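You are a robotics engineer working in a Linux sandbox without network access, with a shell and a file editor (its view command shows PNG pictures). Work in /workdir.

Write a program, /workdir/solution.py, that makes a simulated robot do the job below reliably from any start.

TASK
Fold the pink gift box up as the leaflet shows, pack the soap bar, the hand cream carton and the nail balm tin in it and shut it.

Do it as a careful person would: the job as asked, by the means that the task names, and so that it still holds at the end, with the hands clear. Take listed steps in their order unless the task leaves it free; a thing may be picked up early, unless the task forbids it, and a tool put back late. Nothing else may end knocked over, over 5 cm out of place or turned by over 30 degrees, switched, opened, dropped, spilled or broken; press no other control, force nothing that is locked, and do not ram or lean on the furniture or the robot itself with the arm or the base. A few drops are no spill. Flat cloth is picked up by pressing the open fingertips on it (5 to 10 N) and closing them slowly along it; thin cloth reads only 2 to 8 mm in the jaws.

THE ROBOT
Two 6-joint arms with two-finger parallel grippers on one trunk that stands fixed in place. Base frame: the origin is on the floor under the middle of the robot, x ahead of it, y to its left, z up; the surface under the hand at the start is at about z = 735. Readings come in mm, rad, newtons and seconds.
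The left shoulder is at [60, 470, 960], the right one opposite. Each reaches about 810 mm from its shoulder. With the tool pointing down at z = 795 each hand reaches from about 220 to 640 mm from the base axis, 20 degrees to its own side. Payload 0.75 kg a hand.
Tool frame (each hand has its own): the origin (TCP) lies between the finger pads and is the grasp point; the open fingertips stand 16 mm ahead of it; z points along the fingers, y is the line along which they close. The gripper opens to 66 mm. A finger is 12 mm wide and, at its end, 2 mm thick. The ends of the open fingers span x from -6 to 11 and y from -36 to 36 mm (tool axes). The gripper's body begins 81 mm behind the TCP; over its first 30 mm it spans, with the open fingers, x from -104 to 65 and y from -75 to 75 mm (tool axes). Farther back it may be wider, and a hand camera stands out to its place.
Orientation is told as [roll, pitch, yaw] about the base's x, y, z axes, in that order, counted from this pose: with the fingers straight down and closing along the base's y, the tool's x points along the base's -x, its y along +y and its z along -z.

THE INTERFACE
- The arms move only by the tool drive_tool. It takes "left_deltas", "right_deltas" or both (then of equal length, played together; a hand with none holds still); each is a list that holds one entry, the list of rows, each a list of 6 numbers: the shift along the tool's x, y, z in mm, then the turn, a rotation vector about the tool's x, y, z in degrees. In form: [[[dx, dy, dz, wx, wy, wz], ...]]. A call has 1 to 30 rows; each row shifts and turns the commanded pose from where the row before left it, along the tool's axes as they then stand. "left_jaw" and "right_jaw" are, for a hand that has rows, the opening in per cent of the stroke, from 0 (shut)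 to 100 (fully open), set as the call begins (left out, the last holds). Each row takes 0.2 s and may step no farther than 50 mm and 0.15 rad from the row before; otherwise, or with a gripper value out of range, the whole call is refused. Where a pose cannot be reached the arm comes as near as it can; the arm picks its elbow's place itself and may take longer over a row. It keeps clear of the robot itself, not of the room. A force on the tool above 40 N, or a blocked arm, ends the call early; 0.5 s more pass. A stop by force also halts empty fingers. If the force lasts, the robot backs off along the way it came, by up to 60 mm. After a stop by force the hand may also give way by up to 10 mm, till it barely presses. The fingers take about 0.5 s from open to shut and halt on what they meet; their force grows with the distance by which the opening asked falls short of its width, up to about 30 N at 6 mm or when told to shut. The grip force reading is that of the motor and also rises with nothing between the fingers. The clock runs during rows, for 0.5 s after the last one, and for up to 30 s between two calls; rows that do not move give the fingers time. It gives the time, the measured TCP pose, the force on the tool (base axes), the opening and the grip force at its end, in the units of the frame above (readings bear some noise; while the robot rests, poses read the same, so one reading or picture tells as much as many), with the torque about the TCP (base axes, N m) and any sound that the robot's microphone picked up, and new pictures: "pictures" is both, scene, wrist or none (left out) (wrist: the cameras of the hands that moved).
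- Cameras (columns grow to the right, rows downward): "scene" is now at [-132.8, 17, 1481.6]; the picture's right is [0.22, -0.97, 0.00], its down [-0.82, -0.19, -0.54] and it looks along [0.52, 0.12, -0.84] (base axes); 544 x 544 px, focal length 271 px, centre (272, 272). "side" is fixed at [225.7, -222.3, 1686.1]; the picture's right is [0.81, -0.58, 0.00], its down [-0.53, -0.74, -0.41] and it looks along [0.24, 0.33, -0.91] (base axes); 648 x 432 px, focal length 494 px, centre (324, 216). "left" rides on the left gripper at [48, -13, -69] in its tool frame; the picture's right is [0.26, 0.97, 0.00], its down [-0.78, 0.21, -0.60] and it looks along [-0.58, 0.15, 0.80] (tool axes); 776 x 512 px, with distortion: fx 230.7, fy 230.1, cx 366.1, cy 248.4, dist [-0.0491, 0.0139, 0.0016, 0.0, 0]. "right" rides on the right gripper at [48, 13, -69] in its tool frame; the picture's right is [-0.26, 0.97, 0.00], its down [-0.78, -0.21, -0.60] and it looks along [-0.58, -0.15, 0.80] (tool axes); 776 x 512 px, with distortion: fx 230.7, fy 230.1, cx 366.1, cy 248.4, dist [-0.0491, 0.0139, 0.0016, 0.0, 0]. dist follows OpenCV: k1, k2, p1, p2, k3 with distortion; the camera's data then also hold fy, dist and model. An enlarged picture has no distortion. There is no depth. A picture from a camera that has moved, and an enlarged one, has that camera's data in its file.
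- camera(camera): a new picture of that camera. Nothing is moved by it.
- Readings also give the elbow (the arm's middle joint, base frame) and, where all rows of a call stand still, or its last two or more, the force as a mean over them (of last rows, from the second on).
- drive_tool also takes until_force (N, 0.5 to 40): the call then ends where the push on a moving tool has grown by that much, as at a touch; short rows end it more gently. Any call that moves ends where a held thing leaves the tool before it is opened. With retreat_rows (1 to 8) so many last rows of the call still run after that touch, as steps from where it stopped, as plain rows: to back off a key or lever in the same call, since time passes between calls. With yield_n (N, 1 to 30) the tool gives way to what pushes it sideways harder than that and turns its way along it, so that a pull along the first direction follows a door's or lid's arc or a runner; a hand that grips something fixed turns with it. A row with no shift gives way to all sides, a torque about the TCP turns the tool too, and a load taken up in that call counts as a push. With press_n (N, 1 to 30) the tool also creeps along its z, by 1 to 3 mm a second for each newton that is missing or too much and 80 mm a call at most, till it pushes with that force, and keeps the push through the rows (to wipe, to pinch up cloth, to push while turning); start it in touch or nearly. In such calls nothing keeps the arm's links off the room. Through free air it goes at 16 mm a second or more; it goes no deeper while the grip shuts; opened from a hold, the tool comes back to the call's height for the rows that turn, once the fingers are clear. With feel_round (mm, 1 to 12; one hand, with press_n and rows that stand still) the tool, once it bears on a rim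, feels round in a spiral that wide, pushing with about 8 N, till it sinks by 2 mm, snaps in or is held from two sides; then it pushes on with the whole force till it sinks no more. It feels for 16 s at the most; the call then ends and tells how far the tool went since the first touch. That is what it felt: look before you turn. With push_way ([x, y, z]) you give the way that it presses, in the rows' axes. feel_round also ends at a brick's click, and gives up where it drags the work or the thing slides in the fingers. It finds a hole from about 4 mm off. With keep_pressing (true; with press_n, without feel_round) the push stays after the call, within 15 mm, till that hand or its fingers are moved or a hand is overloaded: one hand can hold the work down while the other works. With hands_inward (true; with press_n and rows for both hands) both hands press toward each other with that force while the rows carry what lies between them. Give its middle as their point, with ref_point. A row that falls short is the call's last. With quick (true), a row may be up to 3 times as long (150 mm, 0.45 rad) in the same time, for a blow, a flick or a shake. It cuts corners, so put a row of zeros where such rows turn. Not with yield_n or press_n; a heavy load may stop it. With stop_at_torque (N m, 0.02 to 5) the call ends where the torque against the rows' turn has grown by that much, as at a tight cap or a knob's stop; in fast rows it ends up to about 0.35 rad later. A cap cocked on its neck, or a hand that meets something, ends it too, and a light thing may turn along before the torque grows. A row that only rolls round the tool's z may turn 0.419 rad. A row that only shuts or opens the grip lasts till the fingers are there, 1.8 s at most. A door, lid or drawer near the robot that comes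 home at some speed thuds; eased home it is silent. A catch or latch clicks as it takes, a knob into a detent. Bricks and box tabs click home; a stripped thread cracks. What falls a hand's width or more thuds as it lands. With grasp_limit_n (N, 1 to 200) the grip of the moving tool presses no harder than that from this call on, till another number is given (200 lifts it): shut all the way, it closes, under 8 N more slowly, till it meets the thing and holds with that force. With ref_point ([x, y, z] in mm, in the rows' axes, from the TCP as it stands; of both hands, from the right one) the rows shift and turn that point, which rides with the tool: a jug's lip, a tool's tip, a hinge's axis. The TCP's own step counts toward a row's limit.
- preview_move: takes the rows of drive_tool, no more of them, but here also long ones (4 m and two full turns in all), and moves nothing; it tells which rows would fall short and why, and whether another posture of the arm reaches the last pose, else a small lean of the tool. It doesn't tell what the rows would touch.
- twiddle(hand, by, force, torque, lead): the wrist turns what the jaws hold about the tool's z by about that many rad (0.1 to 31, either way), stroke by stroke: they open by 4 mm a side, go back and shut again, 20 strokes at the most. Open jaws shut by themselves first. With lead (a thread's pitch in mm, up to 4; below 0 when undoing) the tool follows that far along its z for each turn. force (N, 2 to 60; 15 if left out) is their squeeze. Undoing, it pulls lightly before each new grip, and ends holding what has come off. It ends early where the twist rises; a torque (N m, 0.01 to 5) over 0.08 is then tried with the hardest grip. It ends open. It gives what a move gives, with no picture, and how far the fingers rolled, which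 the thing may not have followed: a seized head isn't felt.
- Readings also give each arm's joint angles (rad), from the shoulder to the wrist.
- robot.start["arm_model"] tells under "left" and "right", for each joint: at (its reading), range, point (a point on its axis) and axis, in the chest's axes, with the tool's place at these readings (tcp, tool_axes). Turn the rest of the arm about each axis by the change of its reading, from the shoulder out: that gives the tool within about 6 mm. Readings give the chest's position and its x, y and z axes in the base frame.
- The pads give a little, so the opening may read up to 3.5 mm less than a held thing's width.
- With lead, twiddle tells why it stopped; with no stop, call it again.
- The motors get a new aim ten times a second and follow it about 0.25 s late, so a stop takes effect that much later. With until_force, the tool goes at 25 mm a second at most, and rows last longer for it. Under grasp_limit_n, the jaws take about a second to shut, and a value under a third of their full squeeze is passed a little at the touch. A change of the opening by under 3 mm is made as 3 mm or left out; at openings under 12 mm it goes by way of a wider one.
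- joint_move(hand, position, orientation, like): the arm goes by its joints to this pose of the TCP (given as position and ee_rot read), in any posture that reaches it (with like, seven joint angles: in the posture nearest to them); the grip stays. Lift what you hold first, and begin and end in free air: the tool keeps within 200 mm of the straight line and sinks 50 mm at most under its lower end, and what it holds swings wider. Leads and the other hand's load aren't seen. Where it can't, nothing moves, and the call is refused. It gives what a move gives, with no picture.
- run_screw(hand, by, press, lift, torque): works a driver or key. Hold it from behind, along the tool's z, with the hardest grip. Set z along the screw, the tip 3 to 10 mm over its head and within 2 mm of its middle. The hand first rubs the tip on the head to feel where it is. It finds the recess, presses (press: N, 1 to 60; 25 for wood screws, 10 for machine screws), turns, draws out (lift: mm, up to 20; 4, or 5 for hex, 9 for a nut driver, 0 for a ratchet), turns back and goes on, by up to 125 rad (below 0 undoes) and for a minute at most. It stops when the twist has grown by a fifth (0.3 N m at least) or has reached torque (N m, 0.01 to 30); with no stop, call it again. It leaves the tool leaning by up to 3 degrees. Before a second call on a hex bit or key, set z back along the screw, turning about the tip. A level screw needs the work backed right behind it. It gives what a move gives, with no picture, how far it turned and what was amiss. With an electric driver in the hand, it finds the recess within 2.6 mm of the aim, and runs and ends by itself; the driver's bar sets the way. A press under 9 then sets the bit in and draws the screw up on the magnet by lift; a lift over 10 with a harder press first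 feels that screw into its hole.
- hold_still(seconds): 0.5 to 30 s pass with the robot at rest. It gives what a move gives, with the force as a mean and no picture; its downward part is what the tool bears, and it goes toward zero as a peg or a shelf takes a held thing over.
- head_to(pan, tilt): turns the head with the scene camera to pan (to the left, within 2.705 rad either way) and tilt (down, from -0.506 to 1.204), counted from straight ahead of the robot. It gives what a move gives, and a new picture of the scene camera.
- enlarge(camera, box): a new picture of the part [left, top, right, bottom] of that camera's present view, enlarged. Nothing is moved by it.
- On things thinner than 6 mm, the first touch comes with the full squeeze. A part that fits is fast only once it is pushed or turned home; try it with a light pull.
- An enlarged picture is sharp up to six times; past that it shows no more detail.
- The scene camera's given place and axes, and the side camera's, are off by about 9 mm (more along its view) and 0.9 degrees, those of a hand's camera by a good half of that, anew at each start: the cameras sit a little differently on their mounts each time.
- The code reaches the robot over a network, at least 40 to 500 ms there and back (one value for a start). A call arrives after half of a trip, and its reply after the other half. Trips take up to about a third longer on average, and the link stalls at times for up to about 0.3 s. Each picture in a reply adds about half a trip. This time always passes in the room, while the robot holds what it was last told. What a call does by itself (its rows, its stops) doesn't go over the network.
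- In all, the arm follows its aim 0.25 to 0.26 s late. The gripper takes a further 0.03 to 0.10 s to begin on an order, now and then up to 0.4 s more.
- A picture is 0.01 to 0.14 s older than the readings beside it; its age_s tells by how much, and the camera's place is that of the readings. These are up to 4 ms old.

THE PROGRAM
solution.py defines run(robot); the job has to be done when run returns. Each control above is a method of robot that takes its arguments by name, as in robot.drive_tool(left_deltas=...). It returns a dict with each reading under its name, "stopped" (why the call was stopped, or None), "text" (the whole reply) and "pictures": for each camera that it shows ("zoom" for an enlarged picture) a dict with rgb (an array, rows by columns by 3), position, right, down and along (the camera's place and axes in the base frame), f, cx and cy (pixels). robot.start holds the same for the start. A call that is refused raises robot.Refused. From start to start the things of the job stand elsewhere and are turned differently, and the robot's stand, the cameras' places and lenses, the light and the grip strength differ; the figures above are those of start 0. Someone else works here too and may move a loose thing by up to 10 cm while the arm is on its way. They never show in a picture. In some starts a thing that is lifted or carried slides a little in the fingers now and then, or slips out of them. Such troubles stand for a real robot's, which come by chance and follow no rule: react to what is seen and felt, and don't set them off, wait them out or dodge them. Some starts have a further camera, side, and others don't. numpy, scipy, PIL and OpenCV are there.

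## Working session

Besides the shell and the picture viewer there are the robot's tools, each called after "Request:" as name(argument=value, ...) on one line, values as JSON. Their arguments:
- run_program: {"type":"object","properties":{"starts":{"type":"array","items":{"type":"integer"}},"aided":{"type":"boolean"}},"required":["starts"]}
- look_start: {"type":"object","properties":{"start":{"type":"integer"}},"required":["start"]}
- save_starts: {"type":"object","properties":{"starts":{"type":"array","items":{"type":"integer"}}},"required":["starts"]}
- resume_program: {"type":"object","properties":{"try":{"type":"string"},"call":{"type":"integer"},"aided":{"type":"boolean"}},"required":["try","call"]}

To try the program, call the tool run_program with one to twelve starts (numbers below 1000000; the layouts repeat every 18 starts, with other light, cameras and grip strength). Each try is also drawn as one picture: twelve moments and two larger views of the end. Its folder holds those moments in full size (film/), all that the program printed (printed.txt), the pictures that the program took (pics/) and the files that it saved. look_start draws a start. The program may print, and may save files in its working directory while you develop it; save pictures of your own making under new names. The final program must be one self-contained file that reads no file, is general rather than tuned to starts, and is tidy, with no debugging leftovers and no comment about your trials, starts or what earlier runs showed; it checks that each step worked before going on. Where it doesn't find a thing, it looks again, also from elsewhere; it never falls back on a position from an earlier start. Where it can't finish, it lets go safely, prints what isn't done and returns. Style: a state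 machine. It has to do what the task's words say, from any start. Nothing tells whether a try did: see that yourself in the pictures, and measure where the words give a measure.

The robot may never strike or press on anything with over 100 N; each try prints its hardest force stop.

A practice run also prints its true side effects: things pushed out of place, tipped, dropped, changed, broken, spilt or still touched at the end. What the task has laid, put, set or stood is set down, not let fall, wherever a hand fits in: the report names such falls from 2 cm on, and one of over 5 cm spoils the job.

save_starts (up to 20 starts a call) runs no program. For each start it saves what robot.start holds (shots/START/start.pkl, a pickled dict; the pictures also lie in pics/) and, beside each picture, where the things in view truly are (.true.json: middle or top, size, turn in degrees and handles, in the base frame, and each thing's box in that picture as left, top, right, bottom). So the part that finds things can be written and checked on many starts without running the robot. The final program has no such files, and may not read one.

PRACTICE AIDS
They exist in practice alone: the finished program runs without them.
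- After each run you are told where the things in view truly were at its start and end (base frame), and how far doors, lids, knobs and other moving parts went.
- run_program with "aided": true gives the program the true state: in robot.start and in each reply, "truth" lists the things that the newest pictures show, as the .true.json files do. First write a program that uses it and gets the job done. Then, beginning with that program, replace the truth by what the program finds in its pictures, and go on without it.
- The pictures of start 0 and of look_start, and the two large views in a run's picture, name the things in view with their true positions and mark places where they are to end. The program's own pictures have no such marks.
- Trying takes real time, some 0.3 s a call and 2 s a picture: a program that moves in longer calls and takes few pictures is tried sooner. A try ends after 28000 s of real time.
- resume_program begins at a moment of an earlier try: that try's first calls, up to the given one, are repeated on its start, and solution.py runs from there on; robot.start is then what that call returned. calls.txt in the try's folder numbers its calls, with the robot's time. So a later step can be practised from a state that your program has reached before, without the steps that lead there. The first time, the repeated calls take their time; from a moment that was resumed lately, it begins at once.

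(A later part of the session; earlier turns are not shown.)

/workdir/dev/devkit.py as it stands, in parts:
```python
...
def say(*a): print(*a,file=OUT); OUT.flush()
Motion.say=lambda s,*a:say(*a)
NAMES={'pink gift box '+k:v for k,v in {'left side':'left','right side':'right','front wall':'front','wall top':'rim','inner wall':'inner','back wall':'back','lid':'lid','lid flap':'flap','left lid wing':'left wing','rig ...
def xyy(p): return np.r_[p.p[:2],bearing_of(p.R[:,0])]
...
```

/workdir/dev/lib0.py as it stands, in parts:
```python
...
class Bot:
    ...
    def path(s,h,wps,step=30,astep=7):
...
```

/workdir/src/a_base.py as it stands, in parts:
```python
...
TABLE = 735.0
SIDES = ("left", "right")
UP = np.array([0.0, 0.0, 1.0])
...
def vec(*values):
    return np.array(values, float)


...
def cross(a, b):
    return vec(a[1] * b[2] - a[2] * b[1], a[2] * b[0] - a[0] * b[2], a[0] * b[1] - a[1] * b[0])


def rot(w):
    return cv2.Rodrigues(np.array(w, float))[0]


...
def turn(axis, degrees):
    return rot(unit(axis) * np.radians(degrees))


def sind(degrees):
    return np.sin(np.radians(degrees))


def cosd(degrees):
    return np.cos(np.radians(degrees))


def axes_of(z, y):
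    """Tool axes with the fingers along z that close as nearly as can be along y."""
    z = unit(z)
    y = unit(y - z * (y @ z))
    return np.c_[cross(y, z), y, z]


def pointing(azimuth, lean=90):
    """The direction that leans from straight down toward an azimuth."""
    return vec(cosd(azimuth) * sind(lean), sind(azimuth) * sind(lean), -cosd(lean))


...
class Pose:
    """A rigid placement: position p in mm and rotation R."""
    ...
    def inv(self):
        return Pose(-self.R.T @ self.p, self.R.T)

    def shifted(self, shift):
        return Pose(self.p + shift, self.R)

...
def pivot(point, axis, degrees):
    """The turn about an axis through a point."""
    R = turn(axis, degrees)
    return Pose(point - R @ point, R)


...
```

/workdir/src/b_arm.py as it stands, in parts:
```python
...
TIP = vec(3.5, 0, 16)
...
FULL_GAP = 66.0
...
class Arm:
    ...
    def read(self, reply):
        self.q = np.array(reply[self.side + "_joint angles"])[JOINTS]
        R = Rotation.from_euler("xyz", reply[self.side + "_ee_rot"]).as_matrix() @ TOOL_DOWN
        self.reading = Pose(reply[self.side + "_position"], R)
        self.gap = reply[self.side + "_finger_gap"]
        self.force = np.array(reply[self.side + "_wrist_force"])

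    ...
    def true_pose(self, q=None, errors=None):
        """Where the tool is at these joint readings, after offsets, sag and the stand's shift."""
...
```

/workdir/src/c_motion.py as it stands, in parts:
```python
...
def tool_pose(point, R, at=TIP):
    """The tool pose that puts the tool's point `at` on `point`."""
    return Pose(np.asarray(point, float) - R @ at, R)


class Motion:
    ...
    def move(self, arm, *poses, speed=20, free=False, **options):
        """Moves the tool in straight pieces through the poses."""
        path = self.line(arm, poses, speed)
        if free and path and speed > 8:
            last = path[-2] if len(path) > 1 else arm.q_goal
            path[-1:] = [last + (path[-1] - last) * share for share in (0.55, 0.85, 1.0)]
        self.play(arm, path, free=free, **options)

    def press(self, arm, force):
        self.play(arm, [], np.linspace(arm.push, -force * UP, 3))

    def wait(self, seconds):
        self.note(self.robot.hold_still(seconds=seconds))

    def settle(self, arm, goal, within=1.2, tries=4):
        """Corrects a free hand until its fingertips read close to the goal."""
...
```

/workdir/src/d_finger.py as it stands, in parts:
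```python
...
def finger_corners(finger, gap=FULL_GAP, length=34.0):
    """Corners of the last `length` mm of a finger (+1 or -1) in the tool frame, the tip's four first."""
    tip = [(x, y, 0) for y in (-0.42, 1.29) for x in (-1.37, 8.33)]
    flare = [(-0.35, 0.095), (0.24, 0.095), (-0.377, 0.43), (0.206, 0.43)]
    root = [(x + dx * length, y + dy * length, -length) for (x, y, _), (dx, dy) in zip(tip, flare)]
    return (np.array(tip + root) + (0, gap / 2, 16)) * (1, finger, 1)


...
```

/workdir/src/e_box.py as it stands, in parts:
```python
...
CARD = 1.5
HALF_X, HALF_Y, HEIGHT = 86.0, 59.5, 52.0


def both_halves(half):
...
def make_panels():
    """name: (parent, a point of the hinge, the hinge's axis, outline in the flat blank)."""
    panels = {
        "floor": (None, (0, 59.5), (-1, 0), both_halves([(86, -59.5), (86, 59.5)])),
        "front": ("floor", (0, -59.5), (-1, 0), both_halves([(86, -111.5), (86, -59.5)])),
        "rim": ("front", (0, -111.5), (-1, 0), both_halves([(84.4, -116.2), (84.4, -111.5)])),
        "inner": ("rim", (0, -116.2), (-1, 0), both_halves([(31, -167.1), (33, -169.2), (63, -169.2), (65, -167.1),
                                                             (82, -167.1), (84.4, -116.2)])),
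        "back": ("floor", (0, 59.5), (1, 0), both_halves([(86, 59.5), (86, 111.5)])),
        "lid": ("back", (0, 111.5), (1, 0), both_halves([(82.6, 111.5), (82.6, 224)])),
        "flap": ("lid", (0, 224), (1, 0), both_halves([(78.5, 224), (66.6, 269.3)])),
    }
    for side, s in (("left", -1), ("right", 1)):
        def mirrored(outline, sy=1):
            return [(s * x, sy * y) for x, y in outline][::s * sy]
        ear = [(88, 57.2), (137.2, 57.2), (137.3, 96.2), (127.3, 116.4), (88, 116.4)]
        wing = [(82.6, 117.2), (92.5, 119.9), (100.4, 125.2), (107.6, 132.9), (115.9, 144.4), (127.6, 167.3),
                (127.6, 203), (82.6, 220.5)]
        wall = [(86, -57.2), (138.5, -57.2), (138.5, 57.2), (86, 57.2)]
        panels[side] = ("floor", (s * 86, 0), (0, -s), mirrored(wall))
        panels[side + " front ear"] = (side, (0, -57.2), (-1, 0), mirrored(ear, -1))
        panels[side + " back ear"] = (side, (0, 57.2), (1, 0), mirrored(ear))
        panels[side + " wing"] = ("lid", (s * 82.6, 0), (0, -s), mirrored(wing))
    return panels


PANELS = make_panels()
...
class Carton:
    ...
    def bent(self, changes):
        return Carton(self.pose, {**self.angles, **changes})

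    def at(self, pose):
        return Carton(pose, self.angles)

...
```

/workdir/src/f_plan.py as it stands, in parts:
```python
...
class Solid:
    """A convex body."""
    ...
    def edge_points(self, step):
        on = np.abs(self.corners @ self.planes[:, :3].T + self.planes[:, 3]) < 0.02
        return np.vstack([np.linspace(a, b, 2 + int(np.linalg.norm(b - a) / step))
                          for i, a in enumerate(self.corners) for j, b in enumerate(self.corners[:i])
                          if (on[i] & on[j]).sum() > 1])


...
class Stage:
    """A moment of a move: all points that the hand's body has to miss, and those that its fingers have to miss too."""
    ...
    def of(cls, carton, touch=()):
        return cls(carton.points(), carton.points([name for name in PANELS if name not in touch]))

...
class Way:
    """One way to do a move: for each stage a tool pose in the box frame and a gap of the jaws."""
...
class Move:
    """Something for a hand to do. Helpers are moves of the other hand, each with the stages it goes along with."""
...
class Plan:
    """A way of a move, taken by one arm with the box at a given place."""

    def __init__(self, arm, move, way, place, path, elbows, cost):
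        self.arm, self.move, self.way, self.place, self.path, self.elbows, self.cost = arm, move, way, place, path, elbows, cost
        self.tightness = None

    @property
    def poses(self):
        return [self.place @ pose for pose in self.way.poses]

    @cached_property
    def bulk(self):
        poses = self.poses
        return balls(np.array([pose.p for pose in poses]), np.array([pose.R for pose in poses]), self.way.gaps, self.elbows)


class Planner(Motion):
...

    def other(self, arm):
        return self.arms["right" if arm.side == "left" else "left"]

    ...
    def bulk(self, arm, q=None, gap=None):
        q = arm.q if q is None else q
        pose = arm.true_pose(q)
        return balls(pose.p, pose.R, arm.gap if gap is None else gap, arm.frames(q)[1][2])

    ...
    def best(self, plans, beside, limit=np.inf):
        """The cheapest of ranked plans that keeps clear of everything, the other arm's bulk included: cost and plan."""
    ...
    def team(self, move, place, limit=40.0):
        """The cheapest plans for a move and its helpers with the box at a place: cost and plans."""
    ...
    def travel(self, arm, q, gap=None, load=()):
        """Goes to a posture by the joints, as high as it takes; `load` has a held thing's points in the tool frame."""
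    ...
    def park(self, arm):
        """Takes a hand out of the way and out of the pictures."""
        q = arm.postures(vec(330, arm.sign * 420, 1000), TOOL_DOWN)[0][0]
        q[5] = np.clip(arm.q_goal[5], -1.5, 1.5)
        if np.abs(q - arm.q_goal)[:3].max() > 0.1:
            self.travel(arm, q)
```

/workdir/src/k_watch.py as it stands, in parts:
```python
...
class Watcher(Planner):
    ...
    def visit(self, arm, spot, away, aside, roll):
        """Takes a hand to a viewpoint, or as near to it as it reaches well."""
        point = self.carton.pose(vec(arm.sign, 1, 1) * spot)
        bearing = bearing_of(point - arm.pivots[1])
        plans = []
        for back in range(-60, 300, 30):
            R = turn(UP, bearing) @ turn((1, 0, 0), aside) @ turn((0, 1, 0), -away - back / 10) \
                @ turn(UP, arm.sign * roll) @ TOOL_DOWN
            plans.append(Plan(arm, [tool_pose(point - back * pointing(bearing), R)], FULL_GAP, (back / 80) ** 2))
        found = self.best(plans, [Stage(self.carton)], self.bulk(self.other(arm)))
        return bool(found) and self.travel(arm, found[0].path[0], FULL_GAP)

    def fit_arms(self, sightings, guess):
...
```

```bash
cd /workdir; cat > src/h_moves.py <<'E'


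# ---------------------------------------------------------------- folding moves
# A move is worked out in the box frame, from a carton that lies at the origin.

X_AXIS, Y_AXIS = vec(1, 0, 0), vec(0, 1, 0)
NO_PUSH = np.zeros(3)
FLIPS = (1, -1)
DWELL = 8.0
FULL_GRIP = 200
SKIN = Solid(finger_corners(1, 0, 60)).edge_points(1.5)
SHUT_SKIN = np.vstack([SKIN, SKIN * (1, -1, 1)])
PANEL_EDGES = {name: ConvexHull(panel[3]).equations for name, panel in PANELS.items()}


def side_of(name):
    return -1 if "left" in name else 1


def drawn_back(pose, distance):
    return pose.shifted(-distance * pose.R[:, 2])


def clamp(box, name, spot, inward, pitch, flip):
    """The tool pose with a fingertip on each face of a panel, pointing along `inward` turned by the pitch."""
    frame = box.frame(name)
    normal = frame.R[:, 2]
    return tool_pose(frame(vec(*spot, 0)), turn(normal, pitch) @ axes_of(frame.R @ inward, flip * normal))


def press_on(box, name, spot, R, finger, gap):
    """The tool pose at which one finger, with its tip over a spot, just touches a panel's outer face."""
    frame, edges = box.frame(name), PANEL_EDGES[name]
    pose = tool_pose(frame(vec(*spot, 0)), R, TIP + (0, finger * (gap / 2 + 0.4), 0))
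    skin = (frame.inv() @ pose)((SKIN + (0, gap / 2, 0)) * (1, finger, 1) if gap else SHUT_SKIN)
    over = (skin[:, :2] @ edges[:, :2].T + edges[:, 2] < 0).all(1)
    return pose.shifted(-frame.R[:, 2] * (skin[over, 2].max() + CARD / 2))


def pad(finger, gap, depth=0.0):
    """The point of a finger's inner face that lies `depth` behind its tip."""
    return TIP + (0, finger * (gap / 2 - 0.4 + 0.095 * depth), -depth)


class Pin(Move):
    """Bears on the box with shut fingers, clear of all that stands up in the given stages."""

    def __init__(self, ways, stages, force):
        points = np.vstack([stage.everything for stage in stages])
        points = points[np.unique(np.round(points / 3), axis=0, return_index=True)[1]]
        super().__init__("hold the box down", ways, [Stage(points[points[:, 2] > CARD + 2])] * 2)
        self.force = force

    @staticmethod
    def way(touch, effort):
        return Way([drawn_back(touch, 25).shifted(8 * UP), touch.shifted(5 * UP)], 0, effort, touch=touch)

    @classmethod
    @lru_cache(None)
    def ways_to(cls, xs, ys, on_wall=False, effort=0.0):
        """Ways to set the fingertips on a flat panel, or the fingers' flank on a side wall."""
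        ways = []
        for lean, azimuth, yaw in product((0, 15, 27, 38, 48, 60), range(0, 360, 30), range(0, 360, 45)):
            R = axes_of(pointing(azimuth, lean), pointing(yaw))
            skin = (SHUT_SKIN - TIP) @ R.T
            for x in xs:
                if -np.sign(x) * R[0, 2] > 0.5 if on_wall else lean < 50 and (lean or not azimuth):
                    flank = skin[np.abs(12 - np.sign(x) * skin[:, 0]) < 1.2] if on_wall else skin
                    tip = vec(x, 0, HEIGHT + 1 if on_wall else CARD) - flank[flank[:, 2].argmin()]
                    ways += [cls.way(tool_pose(tip + y * Y_AXIS, R), effort + (lean / (70 if on_wall else 40)) ** 2)
                             for y in ys]
        return ways

    @classmethod
    def behind(cls, stages):
        xs = (-65, -30, 30, 65)
        return cls(cls.ways_to(xs, (30, 85)) + cls.ways_to(xs, (150,), effort=3), stages, 8)

    def perform(self, job, plan):
        arm, touch = plan.arm, plan.place @ plan.way.touch
        job.approach(plan)
        job.move(arm, touch.shifted(7 * UP), free=True)
        if touch(TIP)[2] > TABLE + 20:
            job.settle(arm, touch.shifted(4 * UP), 0.9)
        job.move(arm, touch.shifted(0.5 * UP), speed=2, rest=0)
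        job.press(arm, self.force)

    def release(self, job, plan):
        job.move(plan.arm, plan.poses[1], speed=3, push=NO_PUSH, rest=0)
        job.move(plan.arm, plan.poses[0])


class Fold(Move):
    """Lifts a flat panel or bends it over: one fingertip bears inside the crease while the other draws the edge in."""

    LEVEL, ROLL, PUSH, LIFTED = -1.6, 35, 12, 23

    def __init__(self, box, name, top, inset):
        parent, point, axis, outline = PANELS[name]
        self.axis = vec(*axis, 0)
        self.out = cross(UP, self.axis)
        corners = np.c_[outline, np.zeros(len(outline))]
        widths = (corners - vec(*point, 0)) @ self.out
        self.width = widths.max()
        self.middle = corners[widths > self.width - 0.5].mean(0) - self.width * self.out
        self.angle, self.top = max(0, box.angles[name]), top
        self.inset = min(inset if self.angle < 75 else self.width + 5,
                         62.5 - self.width * (cosd(self.angle) - 0.09 * sind(self.angle)))
        if self.angle < self.LIFTED:
            keys = [(self.angle, -2, 66), (22, self.ROLL / 2, 60), (45, self.ROLL, 66)]
        else:
            keys = [(self.angle, -2, 66), (self.angle, self.last_roll(), 66), (top, self.last_roll(), 10)]
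        keys, ways = keys[:1] + keys, []
        for along, pitch, flip in product((0,) if "wing" in name else (-30, 0, 30), range(-36, 37, 12), FLIPS):
            way = Way([None] * 4, [key[2] for key in keys], (pitch / 20) ** 2 + (along / 40) ** 2,
                      along=along, pitch=pitch, flip=flip)
            way.poses = [self.pose(way, roll, gap, 3.5 if i else 62) for i, (_, roll, gap) in enumerate(keys)]
            ways.append(way)
        touch = (parent, name, name + " front ear", name + " back ear")
        super().__init__("fold the " + name, ways, [Stage.of(box.bent({name: key[0]}), touch) for key in keys])

    def pose(self, way, roll, gap, height=3.5):
        """The inner fingertip stands at the inset while the hand rolls over it."""
        R = turn(self.axis, roll) @ turn(self.out, way.pitch) @ axes_of(-UP, way.flip * self.out)
        corner = pad(-way.flip, gap) - (4.85 * np.sign(R[2, 0]) * bool(way.pitch), 0, 0)
        return tool_pose(self.middle - self.inset * self.out + way.along * self.axis + height * UP, R, corner)

    def last_roll(self):
        """The roll that keeps the inner finger clear of the panel when it is bent farthest."""
        left = 178.5 - self.top
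        slope = np.degrees(np.arctan2(self.width * sind(left), self.width * cosd(left) - self.inset + 3))
        return np.clip(85 - slope, 25, self.ROLL) if self.top > 120 else self.ROLL

    def span(self, angle, roll):
        """The gap at which the outer finger holds the panel at an angle."""
        depth = self.width * sind(angle - roll) - self.inset * sind(roll)
        by_edge = self.inset * cosd(roll) + self.width * cosd(angle - roll) - 0.095 * depth - 1
        return max(by_edge, (self.inset * sind(angle) + 1) / sind(angle - roll) if angle - roll > 60 else 0)

    def perform(self, job, plan):
        arm = plan.arm

        def pose(*key):
            return plan.place @ self.pose(plan.way, *key)
        job.approach(plan)
        job.move(arm, pose(self.LEVEL, FULL_GAP, 9), free=True)
        job.settle(arm, pose(self.LEVEL, FULL_GAP, 9), tries=2)
        job.move(arm, pose(self.LEVEL, FULL_GAP), speed=2, rest=0)
        job.press(arm, self.PUSH)
        self.inset = (self.middle - (plan.place.inv() @ arm.true_pose())(pad(-plan.way.flip, arm.gap))) @ self.out
        (self.lift if self.angle < self.LIFTED else self.bend)(job, arm, pose)
        job.move(arm, pose(self.LEVEL, FULL_GAP, 9), push=NO_PUSH, speed=4, rest=0)
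        job.move(arm, pose(self.LEVEL, FULL_GAP, 62))

    def lift(self, job, arm, pose):
        """Pinches the panel's edge and rolls it up, stroke by stroke."""
        angle = self.angle
        for _ in range(4):
            gap = self.span(angle, 0)
            job.move(arm, pose(self.LEVEL, gap), speed=1.5, jaw=gap)
            job.move(arm, jaw=gap - 16, grasp_limit_n=7)
            rolls = np.linspace(0, self.ROLL, 9)[1:]
            depth = max(1, self.width * sind(angle))
            angles = rolls + np.degrees(np.arcsin(np.minimum(1, (depth + self.inset * sind(rolls)) / self.width)))
            job.move(arm, *[pose(roll, self.span(bent, roll) - roll / 9) for roll, bent in zip(rolls, angles)],
                     speed=6, rest=8)
            held = arm.gap > gap - 14.5 or angle > 12
            job.say("stroke", self.inset, angle, gap, arm.gap, held)
            angle = SET_SHARE * angles[-1] - 9 if held else max(angle, 4)
            self.let_go(job, arm, pose, self.ROLL)
            if angle > self.LIFTED:
                break

    def bend(self, job, arm, pose):
        """Shuts the jaws step by step, so that the outer finger bends the panel past upright."""
        last = None
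        for angle in np.linspace(self.angle, self.top, 120):
            roll = np.clip(angle - 72, 6, self.last_roll())
            gap = self.span(angle, roll)
            if last is None:
                job.move(arm, pose(roll, gap), speed=4, jaw=gap, rest=0)
                last = arm.gap
            elif last - gap > (2 if angle == self.top else 5.5):
                job.move(arm, pose(roll, gap), speed=30, jaw=gap, rest=0, grasp_limit_n=14)
                last = gap
        if self.top > 120 and self.inset < self.width - 6:
            job.move(arm, pose(roll, gap), speed=3, push=-16 * UP, jaw=0, rest=2)
        job.wait(DWELL)
        job.probe(arm, "bent", self.inset, gap)
        self.let_go(job, arm, pose, roll)

    def let_go(self, job, arm, pose, roll):
        for gap in np.linspace(arm.gap, FULL_GAP, 2 + int((FULL_GAP - arm.gap) / 14))[1:]:
            job.move(arm, pose(roll, gap), jaw=gap, rest=0, speed=12, grasp_limit_n=FULL_GRIP, push=-10 * UP)
        job.move(arm, pose(self.LEVEL, FULL_GAP), speed=12, rest=0, push=-self.PUSH * UP)


class Lead(Move):
    """Clamps an upright panel from above and leads the box through states; it dwells between two legs."""

    def __init__(self, what, grips, legs, pitches, pin_ways=None):
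        self.legs = legs
        states = [legs[0][0]] + legs[0][::max(1, len(legs[0]) // 5)] + [legs[0][-1]] + [legs[-1][-1]] * 2
        ways = []
        for (name, y, effort), pitch, flip in product(grips, pitches, FLIPS):
            grip = (name, (side_of(name) * 120.5, y), -side_of(name) * X_AXIS, pitch, flip)
            poses = [clamp(state, *grip) for state in states]
            poses[0], poses[-1] = drawn_back(poses[0], 42), drawn_back(poses[-1], 42)
            ways.append(Way(poses, [24, 24] + [2] * (len(poses) - 4) + [16, 16], effort + (pitch / max(pitches)) ** 2,
                            grip=grip))
        stages = [Stage.of(state, [grip[0] for grip in grips]) for state in states]
        super().__init__(what, ways, stages, [(Pin(pin_ways, stages, 8), slice(None))] if pin_ways else [])

    @classmethod
    def swivel(cls, box, ear, top):
        """Swings an ear inward round its crease, well past square."""
        wall, angle = PANELS[ear][0], box.angles[ear]
        square = box.bent({wall: min(90, box.angles[wall])})
        legs = [[square.bent({ear: between}) for between in np.linspace(*leg)[1:]] for leg in ((angle, top, 16), (top, 88, 6))]
        return cls("fold the " + ear, [(ear, -94 if "front" in ear else 94, 0)], [[box] + legs[0], legs[1]],
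                   range(-30, 31, 10), Pin.ways_to((-50, 0, 50), (-145, -90, 0, 90, 150)))

    @classmethod
    def by_wall(cls, what, *legs):
        walls = [wall for wall in SIDES if legs[0][0].angles[wall] > 60]
        return cls(what, [(wall, y, (y / 30) ** 2) for wall in walls for y in (-15, 0, 15)], legs, range(-50, 51, 10))

    @classmethod
    def tip_forward(cls, box, top):
        """Bends the front crease by tipping the box forward onto its front wall."""
        states = [box.at(pivot(vec(0, -HALF_Y, CARD / 2), X_AXIS, angle)).bent({"front": max(angle, box.angles["front"])})
                  for angle in np.linspace(0, top, 8)]
        return cls.by_wall("raise the front wall", states, states[::-1])

    @classmethod
    def rock(cls, what, box, *angles):
        """Rocks the box about its back crease, through these angles of its floor."""
        angles = (box.angles["floor"],) + angles
        return cls.by_wall(what, *[[box.bent({"floor": angle, "back": max(angle, box.angles["back"])})
                                    for angle in np.linspace(first, last, 8)] for first, last in zip(angles, angles[1:])])

    @classmethod
    def drag(cls, box, lane):
        return cls.by_wall("move the box", [box] + [box.at(place.shifted(3 * UP)) for place in lane] + [box.at(lane[-1])])

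    def perform(self, job, plan, pin=None):
        arm = plan.arm
        if pin:
            pin.move.perform(job, pin)
        job.approach(plan)
        job.move(arm, plan.poses[1], speed=10, free=True)
        job.move(arm, jaw=0, rest=2, grasp_limit_n=FULL_GRIP)
        job.say("clamped", arm.gap)
        for leg in self.legs:
            job.move(arm, *[plan.place @ clamp(state, *plan.way.grip) for state in leg[1:]], speed=22 if pin else 14)
            if leg is not self.legs[-1]:
                job.wait(DWELL)
                job.probe(arm, "top")
        job.move(arm, jaw=16)
        job.move(arm, plan.poses[-1], speed=12)
        if pin:
            pin.move.release(job, pin)


def curled(box, front, curl):
    return box.bent({"front": front, "rim": min(90, curl), "inner": max(0, curl - 90)})


class Curl(Move):
    """Forks the front wall up, takes its top between the jaws and bends that inward at the rim."""

    FORK, SLOTS = 44, [10, 10, 10, 7, 7, 30, 30]

    def __init__(self, box):
        front = box.angles["front"]
        shares = (0, 0, 0, 0.28, 0.56, 0.81, 1)
        lifts = [box.bent({"front": front + (76 - front) * share}) for share in shares]
        bends = [curled(box, *key) for key in ((78, 0), (70, 14), (58, 35), (46, 58), (35, 82), (40, 45), (40, 45))]
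        ways = []
        for x, lean, pitch, flip in product((-20, 0, 20), (0, 12), range(-30, 31, 15), FLIPS):
            R = turn(Y_AXIS, pitch) @ axes_of(-UP, flip * Y_AXIS)
            poses = [tool_pose(state.frame("inner")(vec(x + 60 * tand(pitch), -165.1 - 2 * share, 0)),
                               turn(X_AXIS, lean * (1 - share)) @ R, pad(-flip, self.FORK, 14 + 10 * share))
                     for share, state in zip(shares, lifts)]
            poses[1] = poses[1].shifted(-(10 + 14 * tand(lean + 5)) * Y_AXIS)
            poses[0] = poses[1].shifted(30 * UP)
            for state, slot in zip(bends[:-2], self.SLOTS):
                fulcrum = state.frame("front")(vec(x, -103.5 - state.angles["rim"] / 18, CARD / 2))
                lever = state.frame("inner")(vec(x, -167.1, -CARD / 2)) - fulcrum
                tilt = np.arctan2(-lever[1], lever[2]) - np.arcsin((slot - 0.8) / np.linalg.norm(lever)) - 0.095 / cosd(pitch)
                poses.append(tool_pose(fulcrum, rot(tilt * X_AXIS) @ R, pad(flip, slot)))
            poses.append(clamp(bends[-1], "inner", (x, -140), Y_AXIS, pitch, flip))
            ways.append(Way(poses + [drawn_back(poses[-1], 55)], [self.FORK] * 7 + self.SLOTS,
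                            ((12 - lean) / 20) ** 2 + (pitch / 30) ** 2, flip=flip))
        stages = [Stage.of(state, ("inner", "rim", "front")) for state in lifts + bends]
        super().__init__("bend the front wall's top", ways, stages, [(Pin.behind(stages), slice(None))])

    def perform(self, job, plan, pin):
        arm, poses, wide = plan.arm, plan.poses, self.SLOTS[0] + 8
        pin.move.perform(job, pin)
        job.approach(plan)
        job.move(arm, poses[1], speed=8, free=True)
        job.move(arm, poses[2], speed=4)
        job.move(arm, *poses[3:7], speed=6)
        job.move(arm, poses[6].shifted(-plan.way.flip * poses[6].R[:, 1] * (self.FORK - wide) / 2), speed=12, jaw=wide, rest=0)
        job.move(arm, poses[7], speed=8)
        job.move(arm, jaw=self.SLOTS[0])
        for pose, gap in zip(poses[8:12], self.SLOTS[1:]):
            job.move(arm, pose, speed=12, jaw=gap)
        job.wait(DWELL)
        job.probe(arm, "bent")
        job.move(arm, poses[12], speed=14, jaw=self.SLOTS[-1])
        job.move(arm, poses[13], speed=12)
        pin.move.release(job, pin)


class Roll(Move):
    """Pushes the front wall upright, wipes the inner wall down inside it, and has the rim pressed until the tabs click."""

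    def __init__(self, box):
        front, curl = box.angles["front"], box.angles["rim"] + box.angles["inner"]
        # the front wall's angle, the curl, the fingertip's distance from the rim, the gap
        keys = [(front - 10, curl, 39, 0), (front - 10, curl, 39, 0), (front + 4, curl + 6, 39, 0), (76, curl + 18, 39, 16),
                (84, max(72, curl + 22), 40, 36), (86, max(92, curl + 26), 40, 60), (88, max(115, curl + 30), 40, 60),
                (90, 135, 41, 46), (90, 152, 42, 32), (90, 166, 42, 20), (90, 180, 42, 8)]
        states = [curled(box, *key[:2]) for key in keys]
        ways = []
        for x, pitch, flip in product((-40, -15, 15, 40), range(-30, 31, 15), FLIPS):
            R = turn(Y_AXIS, pitch) @ axes_of(-UP, flip * Y_AXIS)
            poses = [press_on(state, "inner", (x, -116.2 - key[2]), R, flip, key[3]) for key, state in zip(keys, states)]
            poses[0] = poses[0].shifted(30 * UP)
            ways.append(Way(poses, [key[3] for key in keys], (pitch / 30) ** 2))
        stages = [Stage.of(state, ("front", "rim", "inner", "left front ear", "right front ear"))
                  for state in [box, box] + states[2:]]
        on_rim = [Pin.way(tool_pose((x, -56, 54.5), axes_of(pointing(90 + 90 * np.sign(x) + skew, lean), flip * X_AXIS)),
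                          (lean / 40) ** 2)
                  for x, lean, skew, flip in product((-70, -50, 50, 70), (0, 15, 27, 38), (-30, 0, 30), FLIPS)]
        super().__init__("roll the front wall in", ways, stages,
                         [(Pin.behind(stages), slice(None)), (Pin(on_rim, stages[-1:], 12), slice(-1, None))])

    def perform(self, job, plan, pin, press):
        arm, poses = plan.arm, plan.poses
        pin.move.perform(job, pin)
        job.approach(plan)
        job.move(arm, poses[1], speed=8, free=True)
        for pose, gap in zip(poses[2:], plan.way.gaps[2:]):
            job.move(arm, pose, speed=7, jaw=gap, rest=0)
        job.move(arm, jaw=0, rest=3, grasp_limit_n=FULL_GRIP)
        job.move(arm, jaw=0, rest=3, grasp_limit_n=4)
        job.probe(arm, "pinched")
        pin.move.release(job, pin)
        press.move.perform(job, press)
        press.move.release(job, press)
        job.move(arm, jaw=30, rest=3, grasp_limit_n=FULL_GRIP)
        job.move(arm, poses[-1].shifted(65 * UP), speed=12)


def fork(lean, flip, way):
    """A hand with its jaws along x that leans along +y or -y: its axes, its tips' foremost edge, its flank's overhang."""
    R = turn(X_AXIS, way * lean) @ axes_of(-UP, flip * X_AXIS)
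    camera_ahead = way * R[1, 0] > 0
    return R, vec(8.33 if camera_ahead else -1.37, 0, 16), (13.5 if camera_ahead else 20.5) - lean


class Shut(Move):
    """Pushes the back wall up and the lid over, while the other hand holds the box and then tucks the flap in."""

    GAP, AJAR = 60, 57

    def __init__(self, box):
        back, lid, flap = (box.angles[name] for name in ("back", "lid", "flap"))
        keys = [(back + (90 - back) * share, lid, flap) for share in (0, 0, 0, 1 / 3, 2 / 3, 1)] \
            + [(91, lid + (self.AJAR + 3 - lid) * share, flap) for share in (1 / 4, 2 / 4, 3 / 4, 1)] \
            + [(90, self.AJAR + 3, 105), (90, 77, 100), (90, 92, 90)]
        states = [box.bent(dict(zip(("back", "lid", "flap"), key))) for key in keys]
        ways = []
        for first, last, flip in product((-15, 0, 15), (10, 20, 30, 40), FLIPS):
            poses = [self.push(state, first, last, flip) for state in states]
            poses[1] = poses[1].shifted((14 + max(0, 45 * tand(fork(first, flip, -1)[2]))) * Y_AXIS)
            poses[0] = poses[1].shifted(50 * UP)
            ways += self.across(poses, ((last - 25) / 25) ** 2 + ((first - 15) / 30) ** 2)
        stages = [Stage.of(state, ("lid", "flap", "left wing", "right wing")) for state in states]
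        pin = Pin(Pin.ways_to((-HALF_X, HALF_X), (-38,), on_wall=True), stages[5:8], 12)
        super().__init__("shut the lid", ways, stages, [(pin, slice(10)), (self.tuck(box, states[10]), slice(9, 12))])

    def across(self, poses, effort):
        return [Way([pose.shifted(x * X_AXIS) for pose in poses], self.GAP, effort + (x / 20) ** 2) for x in (-20, 0, 20)]

    def push(self, box, first, last, flip):
        """The fingers' flank meets the lid's edge while the lid leans back; later their tips meet its face."""
        tilt = box.angles["back"] + box.angles["lid"] - 90
        R, edge, overhang = fork(np.interp(tilt, (-50, 10), (first, last)), flip, -1)
        if tilt >= overhang:
            return press_on(box, "lid", (flip * self.GAP / 2, 161.5), R, 1, self.GAP)
        depth = np.interp(tilt, (-50, -10), (25, 62.5))
        return tool_pose(box.frame("lid")(vec(0, 224, -CARD / 2)) + depth * pointing(90, overhang), R, edge)

    def tuck(self, box, tucked):
        """The move that pushes the flap's edge in over the front wall."""
        track = [box.bent({"back": 90, "lid": self.AJAR, "flap": flap}).frame("flap")(vec(0, 269.3, -CARD / 2))
                 for flap in np.linspace(box.angles["flap"], 105, 5)]
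        track[-1][1] = -48
        track = [track[0] + (0, -14, 40), track[0] + (0, -14, 0)] + track
        ways = []
        for lean, flip in product((10, 18, 26, 34, 42), FLIPS):
            R, edge, overhang = fork(lean, flip, 1)
            depths = np.clip(np.array(track)[:, 2] - 60.5 - 9.7 * sind(lean), 0, 20)
            poses = [tool_pose(point - depth * vec(0, tand(overhang) * (point[1] < -49), 1), R, edge)
                     for point, depth in zip(track, depths)]
            ways += self.across(poses + [poses[-1].shifted(vec(0, -45, 20))], ((overhang + 3) / 15) ** 2)
        stage = Stage.of(tucked, ("flap", "front", "rim", "inner", "left front ear", "right front ear"))
        return Move("tuck the flap in", ways, [stage] * (len(track) + 1))

    def perform(self, job, plan, pin, tuck):
        arm, poses = plan.arm, plan.poses
        pin.move.perform(job, pin)
        job.approach(plan)
        job.move(arm, poses[1], speed=12, free=True)
        job.move(arm, *poses[2:6], speed=9)
        job.probe(pin.arm, "upright")
        job.move(arm, *poses[6:8], speed=5)
        job.move(arm, *poses[8:10], speed=3)
        job.probe(pin.arm, "ajar")
        pin.move.release(job, pin)
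        job.carton = job.carton.bent({"back": 90, "lid": self.AJAR})
        job.travel(tuck.arm, tuck.path[0], self.GAP)
        job.move(tuck.arm, tuck.poses[1], speed=8, free=True)
        job.probe(pin.arm, "ready")
        job.move(tuck.arm, *tuck.poses[2:5], speed=4)
        job.move(tuck.arm, *tuck.poses[5:-1], speed=3)
        job.probe(pin.arm, "in")
        job.move(arm, poses[11], speed=2)
        job.move(tuck.arm, tuck.poses[-1], speed=8)
        job.probe(pin.arm, "off")
        job.carton = job.carton.bent({"lid": 90, "flap": 90})
        job.park(tuck.arm)
        job.move(arm, poses[12], speed=2)
        job.press(arm, 8)
        job.wait(DWELL + 2)
        job.move(arm, poses[12].shifted(20 * UP), speed=3, push=NO_PUSH)
        job.move(arm, poses[12].shifted(60 * UP))
E
python3 - <<'E'
import re
def sub(f,a,b):
    s=open(f).read(); assert s.count(a)==1,(f,a,s.count(a)); open(f,'w').write(s.replace(a,b))
sub('src/a_base.py','''def axes_of(z, y):''','''def tand(degrees):
    return np.tan(np.radians(degrees))


def axes_of(z, y):''')
sub('src/e_box.py','''HALF_X, HALF_Y, HEIGHT = 86.0, 59.5, 52.0
''','''HALF_X, HALF_Y, HEIGHT = 86.0, 59.5, 52.0
SET_SHARE = 0.615  # the share of a bend that a crease keeps
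''')
sub('src/k_watch.py','''        plans = []
''','''        ways = []
''')
sub('src/k_watch.py','''            plans.append(Plan(arm, [tool_pose(point - back * pointing(bearing), R)], FULL_GAP, (back / 80) ** 2))
        found = self.best(plans, [Stage(self.carton)], self.bulk(self.other(arm)))
        return bool(found) and self.travel(arm, found[0].path[0], FULL_GAP)
''','''            pose = tool_pose(point - back * pointing(bearing), R)
            ways.append(Way([self.carton.pose.inv() @ pose], FULL_GAP, (back / 80) ** 2))
        plans = self.team(Move("look at the blank", ways, [Stage.of(self.box)], sides=[arm.side]), self.carton.pose)[1]
        for plan in plans:
            self.travel(arm, plan.path[0], FULL_GAP)
        return bool(plans)
''')
sub('src/f_plan.py','''    def other(self, arm):''','''    @property
    def box(self):
        """The carton in its own frame."""
        return self.carton.at(Pose())

    def other(self, arm):''')
E
cat > dev/sub.py <<'E'
def sub(f,a,b):
    s=open(f).read(); assert s.count(a)==1,(f,a,s.count(a)); open(f,'w').write(s.replace(a,b))
E
```

```text
(no output)
```

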